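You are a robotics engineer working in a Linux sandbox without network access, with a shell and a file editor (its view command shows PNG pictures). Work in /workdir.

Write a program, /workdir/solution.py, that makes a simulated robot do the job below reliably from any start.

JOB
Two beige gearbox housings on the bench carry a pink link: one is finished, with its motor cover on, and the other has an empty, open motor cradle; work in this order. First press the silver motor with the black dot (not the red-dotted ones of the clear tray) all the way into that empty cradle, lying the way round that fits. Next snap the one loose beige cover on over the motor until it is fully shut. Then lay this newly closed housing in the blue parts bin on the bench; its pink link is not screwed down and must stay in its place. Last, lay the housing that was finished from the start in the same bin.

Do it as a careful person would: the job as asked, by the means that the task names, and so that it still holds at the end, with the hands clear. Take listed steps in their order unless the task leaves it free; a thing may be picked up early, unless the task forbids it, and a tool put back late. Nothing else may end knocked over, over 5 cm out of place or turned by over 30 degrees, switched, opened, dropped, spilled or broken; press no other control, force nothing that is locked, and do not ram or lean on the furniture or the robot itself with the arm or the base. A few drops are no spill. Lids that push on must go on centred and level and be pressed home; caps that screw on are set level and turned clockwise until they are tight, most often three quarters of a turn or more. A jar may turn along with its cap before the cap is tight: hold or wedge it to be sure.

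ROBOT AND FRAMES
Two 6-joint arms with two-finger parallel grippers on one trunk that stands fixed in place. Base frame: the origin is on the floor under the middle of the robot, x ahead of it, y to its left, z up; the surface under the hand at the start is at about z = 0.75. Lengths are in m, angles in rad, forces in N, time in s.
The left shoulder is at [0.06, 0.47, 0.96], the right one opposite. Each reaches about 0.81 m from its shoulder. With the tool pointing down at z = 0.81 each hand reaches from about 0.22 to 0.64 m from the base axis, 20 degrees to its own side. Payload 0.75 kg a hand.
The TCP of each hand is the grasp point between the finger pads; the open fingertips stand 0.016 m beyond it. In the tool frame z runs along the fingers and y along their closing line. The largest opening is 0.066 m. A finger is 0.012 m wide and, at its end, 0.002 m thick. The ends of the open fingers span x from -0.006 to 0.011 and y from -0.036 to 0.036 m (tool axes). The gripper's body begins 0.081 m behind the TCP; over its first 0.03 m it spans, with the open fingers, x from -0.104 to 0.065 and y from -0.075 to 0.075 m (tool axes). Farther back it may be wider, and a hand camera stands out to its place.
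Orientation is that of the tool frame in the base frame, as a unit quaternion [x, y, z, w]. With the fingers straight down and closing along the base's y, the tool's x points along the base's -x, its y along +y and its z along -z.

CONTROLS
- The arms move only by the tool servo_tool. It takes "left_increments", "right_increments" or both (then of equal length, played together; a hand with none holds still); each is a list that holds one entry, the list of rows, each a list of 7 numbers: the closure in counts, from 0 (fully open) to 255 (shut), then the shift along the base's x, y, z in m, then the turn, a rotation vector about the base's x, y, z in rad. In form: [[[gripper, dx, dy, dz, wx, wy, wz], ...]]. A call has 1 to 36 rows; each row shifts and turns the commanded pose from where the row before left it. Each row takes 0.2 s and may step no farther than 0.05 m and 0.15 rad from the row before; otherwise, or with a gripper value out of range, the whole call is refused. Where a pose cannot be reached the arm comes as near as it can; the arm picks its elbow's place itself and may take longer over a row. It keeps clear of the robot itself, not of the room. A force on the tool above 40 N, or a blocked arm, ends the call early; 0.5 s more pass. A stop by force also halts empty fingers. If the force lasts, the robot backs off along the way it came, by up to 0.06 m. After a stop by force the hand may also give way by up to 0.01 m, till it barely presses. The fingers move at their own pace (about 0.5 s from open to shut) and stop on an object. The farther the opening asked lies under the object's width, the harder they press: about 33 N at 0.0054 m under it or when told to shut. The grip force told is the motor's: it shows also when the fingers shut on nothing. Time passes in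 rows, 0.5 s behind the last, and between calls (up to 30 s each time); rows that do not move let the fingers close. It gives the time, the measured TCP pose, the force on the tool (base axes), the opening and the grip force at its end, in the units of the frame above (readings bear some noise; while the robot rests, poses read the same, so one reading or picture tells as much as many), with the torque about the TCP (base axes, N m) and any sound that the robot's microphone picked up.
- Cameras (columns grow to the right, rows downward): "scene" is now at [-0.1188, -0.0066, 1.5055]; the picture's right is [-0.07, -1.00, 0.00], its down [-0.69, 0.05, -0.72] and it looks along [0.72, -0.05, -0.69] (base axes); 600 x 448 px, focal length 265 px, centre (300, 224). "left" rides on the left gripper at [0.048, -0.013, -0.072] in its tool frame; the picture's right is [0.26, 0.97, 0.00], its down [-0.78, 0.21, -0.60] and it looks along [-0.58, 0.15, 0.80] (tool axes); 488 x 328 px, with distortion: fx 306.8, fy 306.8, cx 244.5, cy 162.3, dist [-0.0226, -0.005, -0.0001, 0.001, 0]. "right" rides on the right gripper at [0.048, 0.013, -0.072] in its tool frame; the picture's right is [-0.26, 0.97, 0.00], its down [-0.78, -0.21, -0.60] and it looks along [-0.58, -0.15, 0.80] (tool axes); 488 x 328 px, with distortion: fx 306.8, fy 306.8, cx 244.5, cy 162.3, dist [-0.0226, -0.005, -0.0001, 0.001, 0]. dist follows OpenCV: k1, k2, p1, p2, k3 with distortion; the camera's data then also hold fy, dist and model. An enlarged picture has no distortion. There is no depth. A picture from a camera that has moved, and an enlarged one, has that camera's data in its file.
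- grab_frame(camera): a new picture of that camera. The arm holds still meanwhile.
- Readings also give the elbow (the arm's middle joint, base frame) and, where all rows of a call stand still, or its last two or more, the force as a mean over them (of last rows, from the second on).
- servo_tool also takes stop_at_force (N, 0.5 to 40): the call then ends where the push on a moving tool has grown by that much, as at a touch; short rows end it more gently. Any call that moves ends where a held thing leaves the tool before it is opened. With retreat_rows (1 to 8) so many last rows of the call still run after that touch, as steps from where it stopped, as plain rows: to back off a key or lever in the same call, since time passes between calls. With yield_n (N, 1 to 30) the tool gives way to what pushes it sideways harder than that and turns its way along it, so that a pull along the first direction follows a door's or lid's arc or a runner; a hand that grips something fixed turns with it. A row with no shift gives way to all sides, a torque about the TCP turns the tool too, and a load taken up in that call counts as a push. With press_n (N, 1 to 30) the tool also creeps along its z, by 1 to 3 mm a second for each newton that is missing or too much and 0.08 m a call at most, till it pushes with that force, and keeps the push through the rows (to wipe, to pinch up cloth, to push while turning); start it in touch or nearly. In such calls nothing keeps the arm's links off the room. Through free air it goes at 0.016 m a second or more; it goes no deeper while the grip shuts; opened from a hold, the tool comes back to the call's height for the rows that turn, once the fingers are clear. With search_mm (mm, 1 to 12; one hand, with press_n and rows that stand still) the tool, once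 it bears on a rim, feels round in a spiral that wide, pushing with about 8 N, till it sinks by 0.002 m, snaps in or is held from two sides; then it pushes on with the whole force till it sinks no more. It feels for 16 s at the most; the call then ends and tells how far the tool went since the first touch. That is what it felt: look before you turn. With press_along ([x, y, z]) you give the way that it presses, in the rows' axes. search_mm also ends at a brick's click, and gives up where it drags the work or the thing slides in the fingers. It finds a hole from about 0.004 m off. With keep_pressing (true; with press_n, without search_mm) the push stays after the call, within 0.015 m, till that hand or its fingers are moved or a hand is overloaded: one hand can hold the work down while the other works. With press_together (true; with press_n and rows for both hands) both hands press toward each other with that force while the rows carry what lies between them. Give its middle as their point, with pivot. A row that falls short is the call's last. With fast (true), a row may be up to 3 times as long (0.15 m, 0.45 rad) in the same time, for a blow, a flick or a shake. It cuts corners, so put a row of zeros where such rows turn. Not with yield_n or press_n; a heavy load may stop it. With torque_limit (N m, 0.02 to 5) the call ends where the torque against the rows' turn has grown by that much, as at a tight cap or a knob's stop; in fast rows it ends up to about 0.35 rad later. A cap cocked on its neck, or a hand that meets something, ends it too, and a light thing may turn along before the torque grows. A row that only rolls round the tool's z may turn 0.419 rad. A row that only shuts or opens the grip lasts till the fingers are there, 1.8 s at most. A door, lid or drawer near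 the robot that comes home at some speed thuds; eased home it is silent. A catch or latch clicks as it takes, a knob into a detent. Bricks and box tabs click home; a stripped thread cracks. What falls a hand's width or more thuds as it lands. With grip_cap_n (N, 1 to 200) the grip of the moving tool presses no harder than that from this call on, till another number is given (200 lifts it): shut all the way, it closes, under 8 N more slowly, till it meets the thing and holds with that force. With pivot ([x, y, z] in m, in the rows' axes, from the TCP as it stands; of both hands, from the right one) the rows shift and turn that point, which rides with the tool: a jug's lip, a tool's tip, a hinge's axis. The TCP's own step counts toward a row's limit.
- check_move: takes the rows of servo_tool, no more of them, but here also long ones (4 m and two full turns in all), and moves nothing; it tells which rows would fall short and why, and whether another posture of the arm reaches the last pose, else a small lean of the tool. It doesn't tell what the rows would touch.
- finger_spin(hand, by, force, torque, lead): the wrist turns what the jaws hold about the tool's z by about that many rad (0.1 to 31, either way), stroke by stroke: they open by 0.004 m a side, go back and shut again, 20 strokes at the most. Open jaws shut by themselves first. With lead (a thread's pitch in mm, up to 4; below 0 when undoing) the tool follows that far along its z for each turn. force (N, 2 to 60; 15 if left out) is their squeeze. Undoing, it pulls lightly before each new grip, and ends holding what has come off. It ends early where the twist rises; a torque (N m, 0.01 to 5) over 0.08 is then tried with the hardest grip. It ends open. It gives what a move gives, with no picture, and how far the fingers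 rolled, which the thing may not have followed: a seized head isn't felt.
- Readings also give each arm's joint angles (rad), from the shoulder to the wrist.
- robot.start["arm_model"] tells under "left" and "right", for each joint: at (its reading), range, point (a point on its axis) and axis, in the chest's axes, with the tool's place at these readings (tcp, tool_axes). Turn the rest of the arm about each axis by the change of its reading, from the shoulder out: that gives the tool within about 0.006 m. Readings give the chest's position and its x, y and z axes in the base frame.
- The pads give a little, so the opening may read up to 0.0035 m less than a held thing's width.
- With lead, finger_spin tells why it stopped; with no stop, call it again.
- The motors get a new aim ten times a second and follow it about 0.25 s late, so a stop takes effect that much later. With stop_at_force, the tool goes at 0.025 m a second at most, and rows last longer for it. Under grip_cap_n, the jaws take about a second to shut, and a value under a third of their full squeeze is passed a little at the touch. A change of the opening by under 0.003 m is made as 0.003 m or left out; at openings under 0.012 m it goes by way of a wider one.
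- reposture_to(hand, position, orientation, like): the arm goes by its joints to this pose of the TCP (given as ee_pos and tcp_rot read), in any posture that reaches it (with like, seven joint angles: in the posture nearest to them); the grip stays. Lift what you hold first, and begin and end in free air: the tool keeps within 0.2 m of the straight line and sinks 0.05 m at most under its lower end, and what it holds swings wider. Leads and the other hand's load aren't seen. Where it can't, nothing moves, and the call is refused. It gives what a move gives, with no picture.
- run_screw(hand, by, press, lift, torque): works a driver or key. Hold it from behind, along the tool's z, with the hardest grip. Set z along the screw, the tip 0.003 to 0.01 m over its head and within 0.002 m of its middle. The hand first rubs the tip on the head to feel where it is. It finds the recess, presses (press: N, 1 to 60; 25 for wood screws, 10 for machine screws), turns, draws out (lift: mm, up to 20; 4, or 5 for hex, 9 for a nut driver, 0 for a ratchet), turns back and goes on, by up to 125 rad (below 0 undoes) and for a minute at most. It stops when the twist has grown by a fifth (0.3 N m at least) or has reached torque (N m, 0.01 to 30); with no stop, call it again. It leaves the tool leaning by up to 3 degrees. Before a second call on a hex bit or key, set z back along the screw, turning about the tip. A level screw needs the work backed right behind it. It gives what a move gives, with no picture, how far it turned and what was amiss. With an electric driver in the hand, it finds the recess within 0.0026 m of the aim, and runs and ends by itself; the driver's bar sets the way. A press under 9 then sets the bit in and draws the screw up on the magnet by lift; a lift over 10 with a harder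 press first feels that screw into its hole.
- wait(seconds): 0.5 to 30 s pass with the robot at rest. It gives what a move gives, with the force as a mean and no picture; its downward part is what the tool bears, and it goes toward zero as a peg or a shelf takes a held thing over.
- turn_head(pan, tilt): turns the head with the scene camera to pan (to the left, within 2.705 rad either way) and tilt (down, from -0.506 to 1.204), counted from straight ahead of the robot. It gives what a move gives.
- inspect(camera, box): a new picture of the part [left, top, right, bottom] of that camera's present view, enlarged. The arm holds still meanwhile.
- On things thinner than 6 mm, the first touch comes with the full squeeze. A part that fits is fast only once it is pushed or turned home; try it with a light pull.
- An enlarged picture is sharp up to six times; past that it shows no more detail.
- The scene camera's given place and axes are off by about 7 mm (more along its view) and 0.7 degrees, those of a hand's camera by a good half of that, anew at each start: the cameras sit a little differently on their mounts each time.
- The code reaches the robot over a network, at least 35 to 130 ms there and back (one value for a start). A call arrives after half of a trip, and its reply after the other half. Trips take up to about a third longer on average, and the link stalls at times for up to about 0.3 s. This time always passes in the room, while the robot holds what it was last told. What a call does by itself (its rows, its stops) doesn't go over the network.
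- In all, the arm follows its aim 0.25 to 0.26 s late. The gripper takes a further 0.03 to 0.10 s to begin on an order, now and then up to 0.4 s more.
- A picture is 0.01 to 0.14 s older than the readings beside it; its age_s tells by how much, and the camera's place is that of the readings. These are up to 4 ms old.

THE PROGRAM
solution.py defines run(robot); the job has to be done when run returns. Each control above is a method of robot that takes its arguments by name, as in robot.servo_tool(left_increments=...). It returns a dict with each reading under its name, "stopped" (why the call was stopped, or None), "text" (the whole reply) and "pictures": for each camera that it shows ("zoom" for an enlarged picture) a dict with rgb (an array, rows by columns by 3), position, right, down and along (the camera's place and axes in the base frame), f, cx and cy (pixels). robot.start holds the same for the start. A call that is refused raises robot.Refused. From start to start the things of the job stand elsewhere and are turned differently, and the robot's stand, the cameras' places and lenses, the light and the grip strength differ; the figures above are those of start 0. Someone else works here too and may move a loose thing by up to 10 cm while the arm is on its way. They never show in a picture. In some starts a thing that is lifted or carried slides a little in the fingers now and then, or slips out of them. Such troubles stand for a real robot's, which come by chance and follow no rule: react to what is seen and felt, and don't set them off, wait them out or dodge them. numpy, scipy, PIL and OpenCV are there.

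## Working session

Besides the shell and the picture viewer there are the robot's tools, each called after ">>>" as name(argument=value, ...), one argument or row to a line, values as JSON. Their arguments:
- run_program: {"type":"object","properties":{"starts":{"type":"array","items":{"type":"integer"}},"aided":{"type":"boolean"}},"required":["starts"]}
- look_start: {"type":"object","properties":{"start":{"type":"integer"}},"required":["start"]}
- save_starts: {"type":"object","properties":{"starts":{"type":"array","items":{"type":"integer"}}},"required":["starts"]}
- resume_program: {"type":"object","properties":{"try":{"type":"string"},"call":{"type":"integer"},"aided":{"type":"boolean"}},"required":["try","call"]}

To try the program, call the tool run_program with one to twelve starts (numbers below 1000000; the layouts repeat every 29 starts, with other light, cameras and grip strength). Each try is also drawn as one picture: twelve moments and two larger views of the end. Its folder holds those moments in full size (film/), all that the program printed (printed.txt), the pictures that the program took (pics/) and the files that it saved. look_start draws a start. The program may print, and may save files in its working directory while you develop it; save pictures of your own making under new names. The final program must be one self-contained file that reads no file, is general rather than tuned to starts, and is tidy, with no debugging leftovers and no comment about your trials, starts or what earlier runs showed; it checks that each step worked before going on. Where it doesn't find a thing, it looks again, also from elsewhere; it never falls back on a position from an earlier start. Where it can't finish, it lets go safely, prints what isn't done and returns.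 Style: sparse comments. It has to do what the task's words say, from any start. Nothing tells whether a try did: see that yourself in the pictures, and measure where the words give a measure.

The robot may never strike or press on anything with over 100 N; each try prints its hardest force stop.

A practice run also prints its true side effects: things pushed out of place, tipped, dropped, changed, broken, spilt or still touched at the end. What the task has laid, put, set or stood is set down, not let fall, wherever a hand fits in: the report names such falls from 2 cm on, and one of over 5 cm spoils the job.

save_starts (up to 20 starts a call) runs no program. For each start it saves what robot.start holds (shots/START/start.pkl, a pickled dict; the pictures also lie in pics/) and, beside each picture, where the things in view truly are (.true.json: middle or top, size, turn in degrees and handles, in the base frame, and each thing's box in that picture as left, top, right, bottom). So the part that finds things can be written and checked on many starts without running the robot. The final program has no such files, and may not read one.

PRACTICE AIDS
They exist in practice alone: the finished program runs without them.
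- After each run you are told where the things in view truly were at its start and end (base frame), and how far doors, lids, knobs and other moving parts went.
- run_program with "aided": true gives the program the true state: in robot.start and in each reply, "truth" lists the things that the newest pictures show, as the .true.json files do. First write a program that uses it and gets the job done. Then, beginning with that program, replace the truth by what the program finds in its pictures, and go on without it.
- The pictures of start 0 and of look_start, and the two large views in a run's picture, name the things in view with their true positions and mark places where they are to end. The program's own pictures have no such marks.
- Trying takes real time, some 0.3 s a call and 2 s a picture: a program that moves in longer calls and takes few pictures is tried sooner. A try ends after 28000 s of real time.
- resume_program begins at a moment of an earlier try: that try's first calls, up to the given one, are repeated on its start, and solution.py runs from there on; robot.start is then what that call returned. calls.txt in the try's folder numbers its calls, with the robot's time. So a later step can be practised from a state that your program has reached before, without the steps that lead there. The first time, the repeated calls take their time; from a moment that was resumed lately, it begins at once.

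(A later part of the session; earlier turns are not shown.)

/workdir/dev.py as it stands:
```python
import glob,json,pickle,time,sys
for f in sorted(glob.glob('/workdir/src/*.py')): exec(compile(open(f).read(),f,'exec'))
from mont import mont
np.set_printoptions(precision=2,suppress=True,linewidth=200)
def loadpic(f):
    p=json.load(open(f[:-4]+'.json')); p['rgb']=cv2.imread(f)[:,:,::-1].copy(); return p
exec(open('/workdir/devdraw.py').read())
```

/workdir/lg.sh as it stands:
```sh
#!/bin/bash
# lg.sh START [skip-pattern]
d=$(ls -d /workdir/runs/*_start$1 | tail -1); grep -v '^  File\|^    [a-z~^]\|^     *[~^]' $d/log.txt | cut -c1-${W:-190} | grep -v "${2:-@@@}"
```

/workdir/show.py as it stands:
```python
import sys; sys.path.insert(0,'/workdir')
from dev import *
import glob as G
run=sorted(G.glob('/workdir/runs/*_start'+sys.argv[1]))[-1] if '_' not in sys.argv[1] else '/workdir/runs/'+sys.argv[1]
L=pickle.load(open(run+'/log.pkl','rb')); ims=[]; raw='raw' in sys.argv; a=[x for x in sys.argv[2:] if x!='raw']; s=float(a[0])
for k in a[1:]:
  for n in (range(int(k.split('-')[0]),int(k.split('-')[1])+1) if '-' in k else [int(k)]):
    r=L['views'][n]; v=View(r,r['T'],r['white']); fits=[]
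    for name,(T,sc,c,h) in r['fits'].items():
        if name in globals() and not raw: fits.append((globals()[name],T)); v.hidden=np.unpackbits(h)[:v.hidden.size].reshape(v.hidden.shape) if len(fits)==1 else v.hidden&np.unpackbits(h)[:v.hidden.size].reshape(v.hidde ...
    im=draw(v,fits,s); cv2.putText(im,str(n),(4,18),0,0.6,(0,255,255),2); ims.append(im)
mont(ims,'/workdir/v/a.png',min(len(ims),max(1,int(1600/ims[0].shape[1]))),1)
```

>>> run_program(
  starts=[69,70,71,73,74,75],
)

```text
start 69: the program ran to its end; ended at 834 s after 554 calls; force stops 6, the hardest at 40 N; side effects: none; picture: runs/037_start69/film.png
truly, at the start (base frame, m): black-dotted motor middle [0.433, -0.057, 0.757], turned 68.0 degrees; motor cradle of the housing with a loose link top [0.394, -0.274, 0.752], turned 173.0 degrees; housing with a loose link middle [0.383, -0.237, 0.761], turned 173.0 degrees; pin bin top [0.571, 0.067, 0.754], turned 176.0 degrees; closed motor housing middle [0.288, 0.271, 0.761], turned -126.0 degrees; crank link middle [0.368, -0.251, 0.767], turned 173.0 degrees; crank link middle [0.294, 0.251, 0.767], turned -126.0 degrees; motor cover middle [0.324, 0.249, 0.767], turned -126.0 degrees; washer-head screw middle [0.299, 0.26, 0.766], turned -126.0 degrees; motor cover middle [0.42, 0.1, 0.756], turned 90.0 degrees; toy motor middle [0.327, 0.263, 0.759], turned -126.0 degrees; reject dish middle [0.54, -0.165, 0.762], turned 90.0 degrees; marker pen middle [0.61, -0.17, 0.759], turned 102.0 degrees; pin bin middle [0.571, 0.067, 0.787], turned 176.0 degrees; bare housing middle [0.561, 0.246, 0.761], turned 81.0 degrees; parts scale middle [0.595, -0.37, 0.759], turned 90.0 degrees
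truly, at the end (base frame, m): motor cradle of the housing with a loose link top [0.6, 0.042, 0.756], turned -94.0 degrees; housing with a loose link middle [0.563, 0.029, 0.765], turned -94.0 degrees; pin bin top [0.569, 0.064, 0.754], turned 176.0 degrees; closed motor housing middle [0.571, 0.099, 0.765], turned -95.0 degrees; bare housing middle [0.559, 0.497, 0.761], turned 94.0 degrees; bare housing middle [0.564, 0.565, 0.761], turned 87.0 degrees; parts scale middle [0.595, -0.37, 0.759], turned 90.0 degrees; ink pad middle [0.575, -0.625, 0.758], turned 90.0 degrees; screw tray middle [0.615, 0.375, 0.758], turned 93.0 degrees; rubber stamp middle [0.65, -0.52, 0.789], turned -180.0 degrees; bare housing middle [0.561, 0.246, 0.761], turned 81.0 degrees; reject dish middle [0.54, -0.165, 0.762], turned 90.0 degrees; parts scale tare button middle [0.681, -0.315, 0.769], slid to -0.0 (shut 0.0, open 0.002)
truly, parts that move: parts scale tare button slides from 0 (shut) to 2 (open) mm: -0 at the start, -0 to -0 on the way, -0 at the end

start 70: the program ran to its end; ended at 442 s after 304 calls; force stops 0; side effects: none; picture: runs/037_start70/film.png
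truly, at the start (base frame, m): black-dotted motor middle [0.282, 0.095, 0.757], turned 47.0 degrees; motor cradle of the housing with a loose link top [0.26, -0.067, 0.752], turned 44.0 degrees; housing with a loose link middle [0.296, -0.083, 0.761], turned 44.0 degrees; pin bin top [0.526, 0.079, 0.754], turned -10.0 degrees; closed motor housing middle [0.239, 0.301, 0.761], turned -161.0 degrees; reject dish middle [0.49, -0.115, 0.762], turned 90.0 degrees; motor cover middle [0.37, 0.15, 0.756], turned 90.0 degrees; pin bin middle [0.526, 0.079, 0.787], turned -10.0 degrees; motor cover middle [0.255, 0.263, 0.767], turned -161.0 degrees; marker pen middle [0.56, -0.12, 0.759], turned 102.0 degrees; bare housing middle [0.511, 0.296, 0.761], turned 81.0 degrees; screw tray middle [0.565, 0.425, 0.758], turned 93.0 degrees; toy motor middle [0.675, -0.069, 0.772], turned 92.0 degrees; toy motor middle [0.675, -0.094, 0.772], turned 91.0 degrees; parts scale middle [0.545, -0.32, 0.759], turned 90.0 degrees; toy motor middle [0.676, -0.119, 0.772], turned 92.0 degrees
truly, at the end (base frame, m): black-dotted motor middle [0.498, 0.106, 0.763], turned 80.0 degrees; motor cradle of the housing with a loose link top [0.498, 0.105, 0.756], turned 79.0 degrees; housing with a loose link middle [0.537, 0.114, 0.765], turned 79.0 degrees; pin bin top [0.527, 0.078, 0.754], turned -10.0 degrees; closed motor housing middle [0.52, 0.042, 0.765], turned 80.0 degrees; bare housing middle [0.509, 0.547, 0.761], turned 94.0 degrees; washer-head screw middle [0.534, 0.427, 0.756], turned 148.0 degrees; washer-head screw middle [0.535, 0.391, 0.756], turned -58.0 degrees; washer-head screw middle [0.533, 0.369, 0.756], turned -8.0 degrees; washer-head screw middle [0.551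, 0.412, 0.756], turned -102.0 degrees; bare housing middle [0.514, 0.615, 0.761], turned 87.0 degrees; ink pad middle [0.525, -0.575, 0.758], turned 90.0 degrees; washer-head screw middle [0.567, 0.428, 0.756], turned -132.0 degrees; screw tray middle [0.565, 0.425, 0.758], turned 93.0 degrees; parts scale middle [0.545, -0.32, 0.759], turned 90.0 degrees; rubber stamp middle [0.6, -0.47, 0.789], turned -180.0 degrees
truly, parts that move: parts scale tare button slides from 0 (shut) to 2 (open) mm: -0 at the start, -0 to -0 on the way, -0 at the end

start 71: the program ran to its end; ended at 612 s after 386 calls; force stops 0; side effects: none; picture: runs/037_start71/film.png
truly, at the start (base frame, m): black-dotted motor middle [0.373, -0.12, 0.757], turned -75.0 degrees; motor cradle of the housing with a loose link top [0.259, -0.24, 0.752], turned 128.0 degrees; housing with a loose link middle [0.278, -0.206, 0.761], turned 128.0 degrees; pin bin top [0.57, -0.06, 0.754], turned 90.0 degrees; closed motor housing middle [0.309, 0.141, 0.761], turned 150.0 degrees; motor cover middle [0.291, 0.104, 0.767], turned 150.0 degrees; motor cover middle [0.42, 0.05, 0.756], turned 90.0 degrees; bare housing middle [0.561, 0.196, 0.761], turned 81.0 degrees; pin bin middle [0.57, -0.06, 0.787], turned 90.0 degrees; reject dish middle [0.54, -0.215, 0.762], turned 90.0 degrees; screw tray middle [0.615, 0.325, 0.758], turned 93.0 degrees; marker pen middle [0.61, -0.22, 0.759], turned 102.0 degrees
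truly, at the end (base frame, m): black-dotted motor middle [0.549, -0.098, 0.763], turned -180.0 degrees; motor cradle of the housing with a loose link top [0.549, -0.098, 0.756], turned -180.0 degrees; housing with a loose link middle [0.534, -0.062, 0.765], turned -180.0 degrees; pin bin top [0.57, -0.06, 0.754], turned 90.0 degrees; closed motor housing middle [0.61, -0.058, 0.765], turned 0.0 degrees; bare housing middle [0.559, 0.447, 0.761], turned 94.0 degrees; bare housing middle [0.564, 0.515, 0.761], turned 87.0 degrees; parts scale middle [0.595, -0.42, 0.759], turned 90.0 degrees; rubber stamp middle [0.65, -0.57, 0.789], turned -180.0 degrees; reject dish middle [0.54, -0.215, 0.762], turned 90.0 degrees; screw tray middle [0.615, 0.325, 0.758], turned 93.0 degrees; ink pad middle [0.575, -0.675, 0.758], turned 90.0 degrees; screwdriver power supply middle [0.58, 0.74, 0.78], turned 90.0 degrees; bare housing middle [0.561, 0.196, 0.761], turned 81.0 degrees; marker pen middle [0.61, -0.22, 0.759], turned 102.0 degrees
truly, parts that move: parts scale tare button slides from 0 (shut) to 2 (open) mm: -0 at the start, -0 to -0 on the way, -0 at the end

start 73: the program ran to its end; ended at 777 s after 549 calls; force stops 0; side effects: none; picture: runs/037_start73/film.png
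truly, at the start (base frame, m): black-dotted motor middle [0.447, -0.157, 0.757], turned -34.0 degrees; motor cradle of the housing with a loose link top [0.248, -0.17, 0.752], turned 77.0 degrees; housing with a loose link middle [0.287, -0.162, 0.761], turned 77.0 degrees; pin bin top [0.577, -0.003, 0.754], turned 5.0 degrees; closed motor housing middle [0.324, 0.194, 0.761], turned -106.0 degrees; crank link middle [0.336, 0.177, 0.767], turned -106.0 degrees; motor cover middle [0.365, 0.185, 0.767], turned -106.0 degrees; washer-head screw middle [0.338, 0.187, 0.766], turned -106.0 degrees; toy motor middle [0.363, 0.199, 0.759], turned -106.0 degrees; motor cover middle [0.42, 0.05, 0.756], turned 90.0 degrees; reject dish middle [0.54, -0.215, 0.762], turned 90.0 degrees; marker pen middle [0.61, -0.22, 0.759], turned 102.0 degrees; bare housing middle [0.561, 0.196, 0.761], turned 81.0 degrees; pin bin middle [0.577, -0.003, 0.787], turned 5.0 degrees; parts scale middle [0.595, -0.42, 0.759], turned 90.0 degrees; parts scale tare button middle [0.681, -0.365, 0.769], slid to -0.0 (shut 0.0, open 0.002)
truly, at the end (base frame, m): black-dotted motor middle [0.612, -0.021, 0.763], turned -84.0 degrees; motor cradle of the housing with a loose link top [0.612, -0.021, 0.756], turned -84.0 degrees; housing with a loose link middle [0.578, -0.04, 0.765], turned -84.0 degrees; pin bin top [0.577, -0.004, 0.754], turned 5.0 degrees; closed motor housing middle [0.569, 0.027, 0.765], turned -85.0 degrees; bare housing middle [0.559, 0.447, 0.761], turned 94.0 degrees; bare housing middle [0.564, 0.515, 0.761], turned 87.0 degrees; parts scale middle [0.595, -0.42, 0.759], turned 90.0 degrees; screw tray middle [0.615, 0.325, 0.758], turned 93.0 degrees; reject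 dish middle [0.54, -0.215, 0.762], turned 90.0 degrees; rubber stamp middle [0.65, -0.57, 0.789], turned -180.0 degrees; ink pad middle [0.575, -0.675, 0.758], turned 90.0 degrees; bare housing middle [0.561, 0.196, 0.761], turned 81.0 degrees; screwdriver power supply middle [0.58, 0.74, 0.78], turned 90.0 degrees; parts scale tare button middle [0.681, -0.365, 0.769], slid to -0.0 (shut 0.0, open 0.002); marker pen middle [0.61, -0.22, 0.759], turned 102.0 degrees
truly, parts that move: parts scale tare button slides from 0 (shut) to 2 (open) mm: -0 at the start, -0 to -0 on the way, -0 at the end

start 74: the program ran to its end; ended at 208 s after 92 calls; force stops 0; side effects: none; picture: runs/037_start74/film.png
truly, at the start (base frame, m): black-dotted motor middle [0.268, 0.008, 0.757], turned -152.0 degrees; motor cradle of the housing with a loose link top [0.316, -0.126, 0.752], turned 27.0 degrees; housing with a loose link middle [0.346, -0.151, 0.761], turned 27.0 degrees; pin bin top [0.533, 0.079, 0.754], turned -105.0 degrees; closed motor housing middle [0.277, 0.187, 0.761], turned -155.0 degrees; crank link middle [0.351, -0.13, 0.767], turned 27.0 degrees; motor cover middle [0.297, 0.15, 0.767], turned -155.0 degrees; motor cover middle [0.37, 0.1, 0.756], turned 90.0 degrees; reject dish middle [0.49, -0.165, 0.762], turned 90.0 degrees; bare housing middle [0.511, 0.246, 0.761], turned 81.0 degrees; pin bin middle [0.533, 0.079, 0.787], turned -105.0 degrees; marker pen middle [0.56, -0.17, 0.759], turned 102.0 degrees; screw tray middle [0.565, 0.375, 0.758], turned 93.0 degrees; parts scale middle [0.545, -0.37, 0.759], turned 90.0 degrees; toy motor middle [0.675, -0.144, 0.772], turned 91.0 degrees; toy motor middle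 [0.675, -0.119, 0.772], turned 92.0 degrees
truly, at the end (base frame, m): black-dotted motor middle [0.268, 0.008, 0.757], turned -152.0 degrees; motor cradle of the housing with a loose link top [0.316, -0.126, 0.752], turned 27.0 degrees; housing with a loose link middle [0.346, -0.151, 0.761], turned 27.0 degrees; pin bin top [0.533, 0.079, 0.754], turned -105.0 degrees; closed motor housing middle [0.277, 0.187, 0.761], turned -155.0 degrees; bare housing middle [0.509, 0.497, 0.761], turned 94.0 degrees; bare housing middle [0.514, 0.565, 0.761], turned 87.0 degrees; parts scale middle [0.545, -0.37, 0.759], turned 90.0 degrees; screw tray middle [0.565, 0.375, 0.758], turned 93.0 degrees; ink pad middle [0.525, -0.625, 0.758], turned 90.0 degrees; rubber stamp middle [0.6, -0.52, 0.789], turned -180.0 degrees; washer-head screw middle [0.281, 0.172, 0.766], turned -155.0 degrees; crank link middle [0.272, 0.166, 0.767], turned -155.0 degrees; bare housing middle [0.511, 0.246, 0.761], turned 81.0 degrees; toy motor middle [0.306, 0.161, 0.759], turned -155.0 degrees; motor cover middle [0.297, 0.15, 0.767], turned -155.0 degrees
truly, parts that move: parts scale tare button slides from 0 (shut) to 2 (open) mm: -0 at the start, -0 to -0 on the way, -0 at the end

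start 75: the program ran to its end; ended at 1367 s after 995 calls; force stops 0; side effects: link was pushed out of place; picture: runs/037_start75/film.png
truly, at the start (base frame, m): black-dotted motor middle [0.361, 0.115, 0.757], turned -140.0 degrees; motor cradle of the housing with a loose link top [0.361, -0.206, 0.752], turned -121.0 degrees; housing with a loose link middle [0.323, -0.201, 0.761], turned -121.0 degrees; pin bin top [0.57, -0.01, 0.754], turned 90.0 degrees; closed motor housing middle [0.36, 0.301, 0.761], turned 151.0 degrees; crank link middle [0.33, -0.221, 0.767], turned -121.0 degrees; motor cover middle [0.42, 0.1, 0.756], turned 90.0 degrees; reject dish middle [0.54, -0.165, 0.762], turned 90.0 degrees; pin bin middle [0.57, -0.01, 0.787], turned 90.0 degrees; marker pen middle [0.61, -0.17, 0.759], turned 102.0 degrees; motor cover middle [0.343, 0.264, 0.767], turned 151.0 degrees; toy motor middle [0.357, 0.262, 0.759], turned 151.0 degrees; crank link middle [0.34, 0.294, 0.767], turned 151.0 degrees; parts scale middle [0.595, -0.37, 0.759], turned 90.0 degrees; toy motor middle [0.725, -0.119, 0.772], turned 92.0 degrees; toy motor middle [0.725, -0.144, 0.772], turned 91.0 degrees
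truly, at the end (base frame, m): black-dotted motor middle [0.285, -0.103, 0.757], turned -120.0 degrees; housing with a loose link middle [0.052, -0.212, 0.056], turned -40.0 degrees; pin bin top [0.57, -0.01, 0.754], turned 90.0 degrees; closed motor housing middle [0.36, 0.301, 0.761], turned 151.0 degrees; crank link middle [0.34, 0.294, 0.767], turned 151.0 degrees; motor cover middle [0.343, 0.264, 0.767], turned 151.0 degrees; toy motor middle [0.357, 0.262, 0.759], turned 151.0 degrees; bare housing middle [0.559, 0.497, 0.761], turned 94.0 degrees; bare housing middle [0.564, 0.565, 0.761], turned 87.0 degrees; parts scale middle [0.595, -0.37, 0.759], turned 90.0 degrees; screw tray middle [0.615, 0.375, 0.758], turned 93.0 degrees; ink pad middle [0.575, -0.625, 0.758], turned 90.0 degrees; bare housing middle [0.561, 0.246, 0.761], turned 81.0 degrees; rubber stamp middle [0.65, -0.52, 0.789], turned -180.0 degrees; motor cover middle [0.42, 0.1, 0.756], turned 90.0 degrees; reject dish middle [0.54, -0.165, 0.762], turned 90.0 degrees
truly, parts that move: parts scale tare button slides from 0 (shut) to 2 (open) mm: -0 at the start, -0 to -0 on the way, -0 at the end
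```

```bash
cd /workdir && python3 sm.py 69 70 71 73 74 75
```

```text
== 69 834 s: 86:T-mot g(-0. -0.3 5.8 y0.8) tips(13.3 24.4 763.8) rel(0.0228 765.3) ex-m(-0.1 0.2 0.5 p0. 0.93/307) <snap> ex-m(-0.1 -0.2 -1.1 p-0.4 0.95/304) 163:T-cov Ll 200:T-cov ex-c(-0.6 -0.6 -0.8 p0.2 0.97/77) <snap> ex-c(-0. -0.2 -0.4 p-0. 0.99/71) 273:T-blu slide 315:T-hou 
  322 stow_fresh TROUBLE the right arm stopped: stopped in row 2 (right hand): the force on the tool passed its limit at 40 N (the readings are from after t
    Lr 376:T-hou 
  383 stow_fresh TROUBLE the right arm stopped: stopped in row 2 (right hand): the force on the tool passed its limit at 40 N (the readings are from after t
    Lr 444:T-hou 
  451 stow_fresh TROUBLE the right arm stopped: stopped in row 2 (right hand): the force on the tool passed its limit at 40 N (the readings are from after t
    Lr 510:T-hou 
  524 lay TROUBLE the right arm stopped: stopped in row 2 (right hand): the force on the tool passed its limit at 40 N (the readings are from after the stop
    Lr 581:T-hou 
  592 stow_fresh TROUBLE the right arm stopped: stopped in row 2 (right hand): the force on the tool passed its limit at 40 N (the readings are from after t
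    Lr 653:T-hou 
  666 lay TROUBLE the right arm stopped: stopped in row 2 (right hand): the force on the tool passed its limit at 40 N (the readings are from after the stop
    Lr 722:T-hou Lr 779:T-fin Ll 818:T-blu slide
== 70 442 s: 
  26 sight TROUBLE FRESH is not where it was v12 HOUSING_OPEN 0.53/418
    111:T-mot g(-1. 0.1 6.1 y0.4) tips(13.7 25.7 764.2) rel(0.0227 764.5) ex-m(0. 0.3 0.7 p0.5 0.98/291) <snap> ex-m(0. 0.2 -0.7 p0.2 0.97/306) 164:T-cov ex-c(0.5 -1.5 -0.6 p-0.7 0.94/194) out Ll 249:T-cov ex-c(0.1 -0.1 -0.3 p-0.2 1.00/64) <snap> ex-c(0.1 0. -0.4 p-0. 1.00/62) 309:T-blu slide 340:T-hou Ll 376:T-fin Ll 428:T-blu slide
== 71 612 s: 
  52 sight TROUBLE the finished housing is not where it was v16 HOUSING_SHUT 0.43/508
    117:T-hou Lr 
  135 sight TROUBLE the motor is not where it was v30 MOTOR 0.18/165
    163:T-mot 
  189 sight TROUBLE FRESH is not where it was v42 MOTOR 0.70/183 HOUSING_OPEN 0.43/53
    rel(0.0227 760.5) Lr 240:T-mot g(-1.3 0.2 7. y0.4) tips(13.7 25.9 766.1) rel(0.0227 766.1) ex-m(-0.1 0.5 0.4 p0.2 0.95/209) <snap> ex-m(0.1 0.3 -0.7 p0.2 0.97/256) 332:T-cov Ll 370:T-cov ex-c(-0.4 -0.8 -1.2 p-1. 1.00/84) <snap> ex-c(-0. 0.1 -1.1 p-0.5 0.99/86) 437:T-blu slide 459:T-hou Lr 521:T-fin Ll 568:T-fin Lr 597:T-blu slide
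== 73 776 s: 
  88 sight TROUBLE the motor is not where it was v20 MOTOR 0.00/280
    134:T-mot out 
  186 sight TROUBLE FRESH is not where it was v36 MOTOR 0.94/212 HOUSING_OPEN 0.19/161
    rel(0.0226 761.5) Lr 246:T-mot 
  249 seat_motor TROUBLE the right arm stopped: stopped in row 10 (right hand): the held thing left the tool; the commanded pose is now the measured one v44
    rel(0.023 792.9) 276:T-mot g(-1.5 -0.1 5.3 y-0.4) out g(-1.7 0.3 6.9 y0.) out g(-0.4 0.2 6.8 y0.3) tips(12.9 24.6 764.7) rel(0.0228 766.3) ex-m(-0.5 -3.2 4.2 p-24.2 0.95/322) out Lr 425:T-mot g(-1. 0.5 6.7 y-0.2) tips(14.6 25.3 765.2) rel(0.0228 765.1) ex-m(0. -0. 0.3 p0.1 0.92/312) <snap> ex-m(0.1 0.1 -0.9 p0.1 0.94/319) 498:T-cov Ll 536:T-cov ex-c(0.2 -0.2 -0.3 p-0.1 0.92/198) <snap> ex-c(0. -0.2 -0.4 p-0.1 0.92/195) 608:T-blu slide 649:T-hou Lr 711:T-fin Ll 760:T-blu slide
== 74 208 s: 
  56 sight TROUBLE the finished housing is not where it was v17 HOUSING_SHUT 0.32/484
    
  77 sight TROUBLE the finished housing is not where it was v24 HOUSING_SHUT 0.30/491
    
  98 sight TROUBLE the finished housing is not where it was v31 HOUSING_SHUT 0.35/488
    
  118 sight TROUBLE the finished housing is not where it was v38 HOUSING_SHUT 0.31/489
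    
  138 sight TROUBLE the finished housing is not where it was v45 HOUSING_SHUT 0.35/500
    
  158 sight TROUBLE the finished housing is not where it was v52 HOUSING_SHUT 0.33/492
    
  179 sight TROUBLE the finished housing is not where it was v59 HOUSING_SHUT 0.30/492
    
  199 sight TROUBLE the finished housing is not where it was v66 HOUSING_SHUT 0.43/498
    
  208.3 Not done: find the parts; press the motor into the cradle; snap the cover on; lay the newly cl
== 75 1366 s: 116:T-mot rel(0.0227 757.0) Ll 
  143 sight TROUBLE the motor is not where it was v28 MOTOR 0.05/188
    197:T-mot g(1.7 0.4 6.4 y-0.3) out g(1.1 0.5 7.6 y-1.2) out g(1.9 0.6 6.3 y-0.6) out g(1.6 0.6 6.2 y-0.3) out out g(1.4 0.7 5.6 y-0.5) tips(10.4 22.7 763.9) rel(0.0227 768.5) ex-m(1.8 1.3 6.5 p18. 0.92/219) out rel(0.0227 760.0) Lr 401:T-mot g(2.1 0.7 6.7 y-0.8) out out out STUCK tips(13.1 26.0 766.4) rel(0.0227 766.5) ex-m(-0.7 2.1 5.4 p19.6 0.93/212) STUCK tips(12.2 24.8 763.2) rel(0.0227 766.1) ex-m(-1.5 1.7 5.5 p17.1 0.93/233) out rel(0.0227 758.1) Lr 606:T-mot 
  612 sight TROUBLE FRESH is not where it was v111 MOTOR 0.77/178 HOUSING_OPEN 0.47/123
    rel(0.0227 756.3) Lr 734:T-mot 
  736 sight TROUBLE FRESH is not where it was v148 MOTOR 0.76/182 HOUSING_OPEN 0.45/115
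    rel(0.0227 754.9) Lr 851:T-mot 
  854 sight TROUBLE FRESH is not where it was v185 MOTOR 0.79/181 HOUSING_OPEN 0.49/126
    rel(0.0227 756.0) Lr 970:T-mot 
  975 sight TROUBLE FRESH is not where it was v222 MOTOR 0.75/174 HOUSING_OPEN 0.54/142
    rel(0.0227 754.5) Lr 1085:T-mot 
  1088 sight TROUBLE FRESH is not where it was v259 MOTOR 0.76/181 tips 0.78/183 HOUSING_OPEN 0.48/130
    rel(0.0227 755.2) Lr 1207:T-mot g(1.4 0.6 7.2 y-2.1) out 
  1242 sight TROUBLE FRESH is not where it was v304 MOTOR 0.74/179 HOUSING_OPEN 0.54/95
    <thud, thud, thud> rel(0.0227 755.8) Lr 1338:T-mot 
  1343 sight TROUBLE FRESH is not where it was v327 MOTOR 0.79/187 HOUSING_OPEN 0.03/40
    rel(0.0227 757.2) Lr 
  1366.5 Not done: press the motor into the cradle; snap the cover on; lay the newly closed housing in
```

View /workdir/v/a.png

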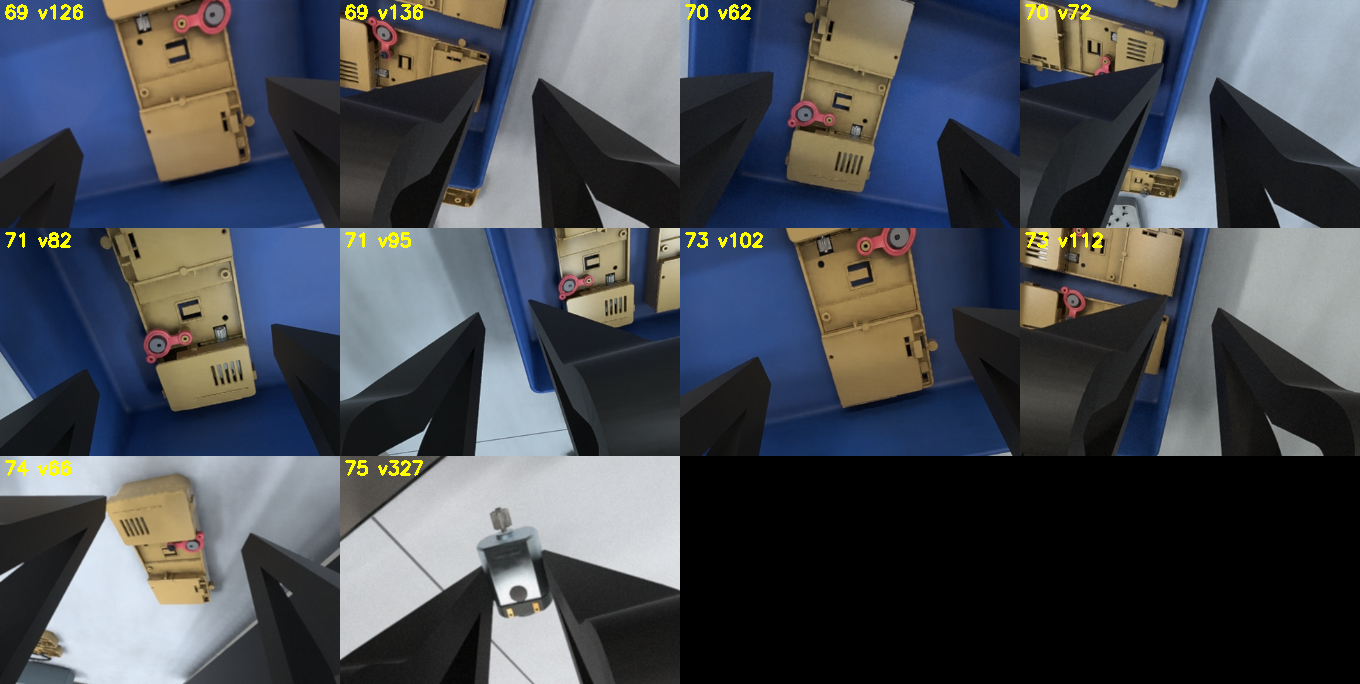

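```bash
cd /workdir && ./lg.sh 74 | sed -n 1,32p | cut -c1-170; python3 show.py 74 0.8 16-18 24 31; cat src/c_fit.py | sed -n 1,239p
```

```text
  14.3 identify blue bin True (536.9 70.2 750.0 | 74.4 t0.0) v7 BIN 0.65/411 
  14.3 identify housing with the loose link True (347.3 -159.9 750.0 | 26.8 t0.0) v8 HOUSING_OPEN 0.88/528 HOUSING_SHUT 0.60/510 
  14.3 identify finished housing True (284.6 178.6 750.0 | -155.8 t0.0) v9 HOUSING_SHUT 0.88/486 HOUSING_OPEN 0.54/504 
  14.3 identify cover True (373.8 90.5 750.0 | 89.6 t0.0) v10 COVER 0.92/357 
  14.3 identify motor True (273.3 -3.0 750.0 | -152.5 t0.0) v12 MOTOR 0.87/281 cpu 2.8
  26.8 sight right housing  (346.7 -159.1 750.0 | 26.2 t0.1) v13 HOUSING_OPEN 0.92/258 
  33.5 sight right housing  (346.7 -158.3 750.4 | 27.1 t0.1) v14 HOUSING_OPEN 0.92/387 
  36.7 sight right housing  (346.8 -157.8 749.6 | 26.8 t0.8) v15 HOUSING_OPEN 0.94/353 
  43.1 sight right housing  (345.8 -158.0 750.6 | 27.1 t0.0) v16 HOUSING_OPEN 0.83/361 
  43.1 true_up right [-0.43 -0.13 -0.12  0.1   1.96 -2.31] [ 6.32 -6.02 -2.09] 
  56.9 sight TROUBLE the finished housing is not where it was v17 HOUSING_SHUT 0.32/484
  56.9 true_up TROUBLE the finished housing is not where it was v17 HOUSING_SHUT 0.32/484
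  56.9 the finished housing is not where it was
  65.4 identify blue bin True (536.9 70.2 750.0 | 74.4 t0.0) v19 BIN 0.65/411 
  65.4 identify housing with the loose link True (347.3 -159.9 750.0 | 26.8 t0.0) v20 HOUSING_OPEN 0.87/528 HOUSING_SHUT 0.58/510 
  65.4 identify finished housing True (284.6 178.7 750.0 | -155.9 t0.0) v21 HOUSING_SHUT 0.87/486 HOUSING_OPEN 0.55/504 
  65.4 identify cover True (373.9 90.5 750.0 | 89.8 t0.0) v22 COVER 0.92/357 
  65.4 identify motor True (273.3 -3.0 750.0 | -152.5 t0.0) v23 MOTOR 0.88/281 
  65.4 recover DONE cpu 4.0
  77.5 sight TROUBLE the finished housing is not where it was v24 HOUSING_SHUT 0.30/491
  77.5 true_up TROUBLE the finished housing is not where it was v24 HOUSING_SHUT 0.30/491
  77.5 the finished housing is not where it was
  86.0 identify blue bin True (536.9 70.2 750.0 | 74.4 t0.0) v26 BIN 0.65/411 
  86.0 identify housing with the loose link True (347.3 -160.0 750.0 | 26.7 t0.0) v27 HOUSING_OPEN 0.88/528 HOUSING_SHUT 0.59/510 
  86.0 identify finished housing True (284.6 178.7 750.0 | -155.9 t0.0) v28 HOUSING_SHUT 0.89/486 HOUSING_OPEN 0.55/504 
  86.0 identify cover True (373.8 90.5 750.0 | 89.7 t0.0) v29 COVER 0.93/357 
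  86.0 identify motor True (273.3 -3.0 750.0 | -152.4 t0.0) v30 MOTOR 0.88/281 
  86.0 recover DONE cpu 3.9
  98.0 sight TROUBLE the finished housing is not where it was v31 HOUSING_SHUT 0.35/488
  98.0 true_up TROUBLE the finished housing is not where it was v31 HOUSING_SHUT 0.35/488
  98.0 the finished housing is not where it was
 106.6 identify blue bin True (536.9 70.2 750.0 | 74.4 t0.0) v33 BIN 0.65/411 


# ---------------------------------------------------------------- fitting edge models to pictures

YELLOW, BRIGHT, ORANGE, CONTRAST, BLUE = range(5)


class Model:
    """Edge samples in mm. Seen from outside, an edge has the higher value of its channel on its left."""

    def __init__(self, step, hull):
        self.step, self.hull, self.parts = step, hull, []

    def edge(self, points, channel=YELLOW, face=UP, limb=False, weight=1.0):
        P = np.asarray(points, float)
        run = np.r_[0, np.cumsum(np.linalg.norm(np.diff(P, axis=0), axis=1))]
        n = max(1, round(run[-1] / self.step))
        at = lambda s: np.column_stack([np.interp(s, run, P[:, k]) for k in range(3)])
        s = (np.arange(n) + 0.5) * run[-1] / n
        along = at(s + 0.05) - at(s - 0.05)
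        along /= np.linalg.norm(along, axis=1)[:, None]
        faces = face(at(s), along) if callable(face) else np.tile(face, (n, 1))
        self.parts.append((at(s) * MM, along, faces, np.full(n, channel), np.full(n, limb), np.full(n, weight)))

    def done(self, scale=1.0):
        self.X, self.along, self.face, self.channel, self.limb, self.weight = map(np.concatenate, zip(*self.parts))
        self.X, self.centre = scale * self.X, self.hull.mean(0)
        return self

    def unsigned(self):
        """The same edges, for any background."""
        other = copy.copy(self)
        other.channel = np.full_like(self.channel, CONTRAST)
        return other


def outward(X, along):
    return np.cross(along, UP)


def arc(x, y, z, r, a0=0, a1=360):
    a = np.radians(np.linspace(a0, a1, 25))
    return np.column_stack([x + r * np.cos(a), y + r * np.sin(a), np.full(25, z)])


def oblong(x0, x1, y0, y1, z, r=0.01):
    P = np.vstack([arc(x1 - r, y1 - r, z, r, 0, 90), arc(x0 + r, y1 - r, z, r, 90, 180),
                   arc(x0 + r, y0 + r, z, r, 180, 270), arc(x1 - r, y0 + r, z, r, 270, 360)])
    return np.vstack([P, P[:1]])


class Camera:
    def __init__(self, T, f, c, size):
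        self.T, self.f, self.c, self.size = T, f, c, size

    def project(self, X):
        Y = apply(inv(self.T), X)
        return self.c + self.f * Y[..., :2] / np.maximum(Y[..., 2:], 1e-3)

    def ray(self, uv):
        return self.T[:3, :3] @ np.r_[(np.asarray(uv) - self.c) / self.f, 1]

    def on_level(self, uv, z):
        d = self.ray(uv)
        return self.T[:3, 3] + d * (z - self.T[2, 3]) / d[2]

    def scale(self, X):
        return self.f / max(apply(inv(self.T), X)[2], 0.02)


class View(Camera):
    """An undistorted picture, white-balanced on the bench."""

    def __init__(self, picture, T=None, white=None):
        rgb = picture["rgb"].astype(np.float32)
        if T is None:
            T = pose(picture["position"], frame(picture["right"], picture["down"], picture["along"]))
        super().__init__(T, picture["f"], np.array([picture["cx"], picture["cy"]]) - 0.5, np.array(rgb.shape[1::-1]))
        self.white = bench_white(rgb) if white is None else white
        self.rgb = rgb / self.white
        r, g, b = self.rgb.transpose(2, 0, 1)
        self.planes = np.dstack([1.6 * (0.75 * g + 0.25 * r - b), (r + g + b) / 3, r - b, b - r])
        self.hidden = np.zeros(rgb.shape[:2], np.uint8)
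        self.blurs = {}

    def outline(self, X):
        return cv2.convexHull(np.clip(self.project(X), -9000, 9000).round().astype(np.int32))

    def mask(self, hulls, margin=0):
        m = np.zeros_like(self.hidden)
        for X in hulls:
            cv2.fillConvexPoly(m, self.outline(X), 1)
            if margin:
                cv2.polylines(m, [self.outline(X)], True, 1, max(1, int(2 * margin * self.scale(X.mean(0)))))
        return m

    def without(self, hulls, margin=0.7 * MM):
        other = copy.copy(self)
        other.hidden = self.hidden | self.mask(hulls, margin)
        return other

    def shows(self, uv):
        i = np.clip(uv.round().astype(int), 0, self.size - 1)
        return np.all((uv > 2) & (uv < self.size - 3), axis=-1) & (self.hidden[i[..., 1], i[..., 0]] == 0)

    def blurred(self, sigma):
        sigma = 0.7 * 1.5 ** max(0, round(np.log(max(sigma, 0.7) / 0.7) / np.log(1.5)))
        if sigma not in self.blurs:
            self.blurs[sigma] = cv2.GaussianBlur(self.planes, (0, 0), sigma)
        return self.blurs[sigma], sigma

    def colour(self, X):
        uv = self.project(X)
        return sample(self.rgb, uv[None])[0][self.shows(uv)]


def bench_white(rgb):
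    px = rgb[::4, ::4].reshape(-1, 3)
    level = px.mean(1)
    grey = (np.ptp(px, axis=1) < 0.3 * level) & (level > 70)
    if grey.sum() < 100:
        return np.full(3, 150, np.float32)
    px = px[grey]
    return np.median(px[px.mean(1) >= np.median(px.mean(1))], axis=0)


def sample(image, uv):
    uv = uv.astype(np.float32)
    return cv2.remap(image, uv[..., 0], uv[..., 1], cv2.INTER_LINEAR, borderMode=cv2.BORDER_REPLICATE)


def facing(view, model, T):
    """Samples turned to the camera: their indices, pixels and left-hand normals."""
    sight = apply(inv(T), view.T[:3, 3]) - model.X
    sight /= np.linalg.norm(sight, axis=1)[:, None]
    cos = (sight * model.face).sum(1)
    i = np.flatnonzero(np.where(model.limb, np.abs(cos) < 0.053, cos > 0.06))
    uv = view.project(apply(T, model.X[i]))
    t = view.project(apply(T, model.X[i] + 1e-4 * model.along[i])) - uv
    t /= np.linalg.norm(t, axis=1)[:, None] + 1e-12
    return i, uv, np.column_stack([t[:, 1], -t[:, 0]])


def response(change, channel):
    pick = np.array([0, 1, 2, 1, 3])[channel].reshape(-1, *[1] * (change.ndim - 1))
    g = np.take_along_axis(change, pick, -1)[..., 0]
    either = channel == CONTRAST
    g[either] = np.hypot(g[either], 1.5 * change[either][..., 2])
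    return g


def match_edges(view, model, T, reach):
    i, uv, n = facing(view, model, T)
    seen = view.shows(uv)
    i, uv, n = i[seen], uv[seen], n[seen]
    if not len(i):
        return i, uv, n, np.zeros(0)
    span = max(reach * view.scale(apply(T, model.centre)), 2.0)
    planes, sigma = view.blurred(span / 7)
    s = np.linspace(-span, span, 29)
    line = uv[:, None] + n[:, None] * s[None, :, None]
    d = n[:, None] * sigma
    g = response(sample(planes, line + d) - sample(planes, line - d), model.channel[i])
    peak = (g[:, 1:-1] >= g[:, :-2]) & (g[:, 1:-1] > g[:, 2:]) & (g[:, 1:-1] > 0.02) & view.shows(line[:, 1:-1])
    merit = np.where(peak, np.sqrt(np.abs(g[:, 1:-1])) * np.exp(-(s[1:-1] / span) ** 2), 0)
    k, rows = merit.argmax(1) + 1, np.arange(len(i))
    a, b, c = g[rows, k - 1], g[rows, k], g[rows, k + 1]
    at = s[k] + (s[1] - s[0]) * np.clip(0.5 * (a - c) / np.minimum(a - 2 * b + c, -1e-9), -1, 1)
    return i, uv + n * at[:, None], n, np.where(merit.max(1) > 0, np.clip(b / 0.1, 0, 1), 0)


class Fit:
    def __init__(self, T, score, count):
        self.T, self.score, self.count = T, score, count


def fit(views, model, T, reaches=(2.5, 1.5, 0.9, 0.6, 0.5), firm=(20, 20, 20, 0.2, 0.2, 0.5), prior=None):
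    """Refines a pose. firm: how far it may stray from the prior, in mm and rad along the model's axes."""
    prior = T if prior is None else prior
    stiff = 1 / (np.array(firm) * [MM, MM, MM, 1, 1, 1])
    about = pose(model.centre)
    score = count = 0
    for reach in np.array(reaches) * MM:
        found = [(v, *match_edges(v, model, T, reach)) for v in views]
        for _ in range(4):
            D = inv(prior @ about) @ T @ about
            H, b = np.diag(stiff ** 2), -stiff ** 2 * np.r_[D[:3, 3], rotvec(D)]
            good = total = count = 0
            for view, i, uv, n, strength in found:
                if not len(i):
                    continue
                C = inv(view.T) @ T
                Y = apply(C, model.X[i])
                k = view.f / Y[:, 2:]
                r = ((uv - view.c - k * Y[:, :2]) * n).sum(1)
                g = k * np.column_stack([n, -(n * Y[:, :2]).sum(1) / Y[:, 2]]) @ C[:3, :3]
                J = np.hstack([g, np.cross(model.X[i] - model.centre, g)])
                soft = np.maximum(0.22 * reach * k[:, 0], 0.6)
                w = model.weight[i] * strength / (1 + (r / soft) ** 2) ** 1.5 / (3 * soft) ** 2
                H += J.T @ (J * w[:, None])
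                b += J.T @ (w * r)
                near = np.abs(r) < np.maximum(0.25 * MM * k[:, 0], 0.9)
                good += (model.weight[i] * np.minimum(2 * strength, 1) * near).sum()
                total += model.weight[i].sum()
                count += len(i)
            step = np.linalg.solve(H, b)
            T = T @ about @ pose(step[:3], rot(step[3:])) @ inv(about)
            score = good / max(total, 25)
    return Fit(T, score, count)


def seek(view, model, T, span, turns, keep=3, grain=1.0):
    """Rough poses near T, slid on its level by up to span and turned by the given angles, best first."""
    centre = apply(T, model.centre)
    k = view.scale(centre)
    stride = max(1, round(grain * MM * k))
    planes, sigma = view.blurred(stride)
    gy, gx = (d[::stride, ::stride] * 2 * sigma for d in np.gradient(planes, axis=(0, 1)))
    clear = view.hidden[::stride, ::stride, None] == 0
    m = max(1, int(span * k / stride))
    gx, gy = (np.pad(d * clear, ((2 * m, 2 * m), (2 * m, 2 * m), (0, 0))) for d in (gx, gy))
    rough = []
    for turn in turns:
        S = T @ pose(model.centre, rz(turn)) @ pose(-model.centre)
        i, uv, n = facing(view, model, S)
        cell = (uv / stride).round().astype(int) + m
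        usable = np.flatnonzero(np.all((cell >= 0) & (cell < np.array(gx.shape[1::-1]) - 2 * m), axis=1))
        usable = usable[::max(1, len(usable) // 150)]
        if len(usable) < 8:
            continue
        change = np.stack([gx[y:y + 2 * m + 1, x:x + 2 * m + 1] * a + gy[y:y + 2 * m + 1, x:x + 2 * m + 1] * b
                           for (x, y), (a, b) in zip(cell[usable], n[usable].astype(np.float32))])
        g = np.tanh(response(change, model.channel[i[usable]]) / 0.12)
        total = np.tensordot(model.weight[i[usable]], g, 1) / len(usable)
        peaks = np.argwhere(total == cv2.dilate(total, np.ones((3, 3))))
        for y, x in sorted(peaks, key=lambda p: -total[p[0], p[1]])[:max(1, keep // len(turns))]:
            there = view.on_level(view.project(centre) + stride * np.array([x - m, y - m]), centre[2])
            rough.append((total[y, x], shifted(S, there - centre)))
    return [S for _, S in sorted(rough, key=lambda r: -r[0])[:keep]]
```

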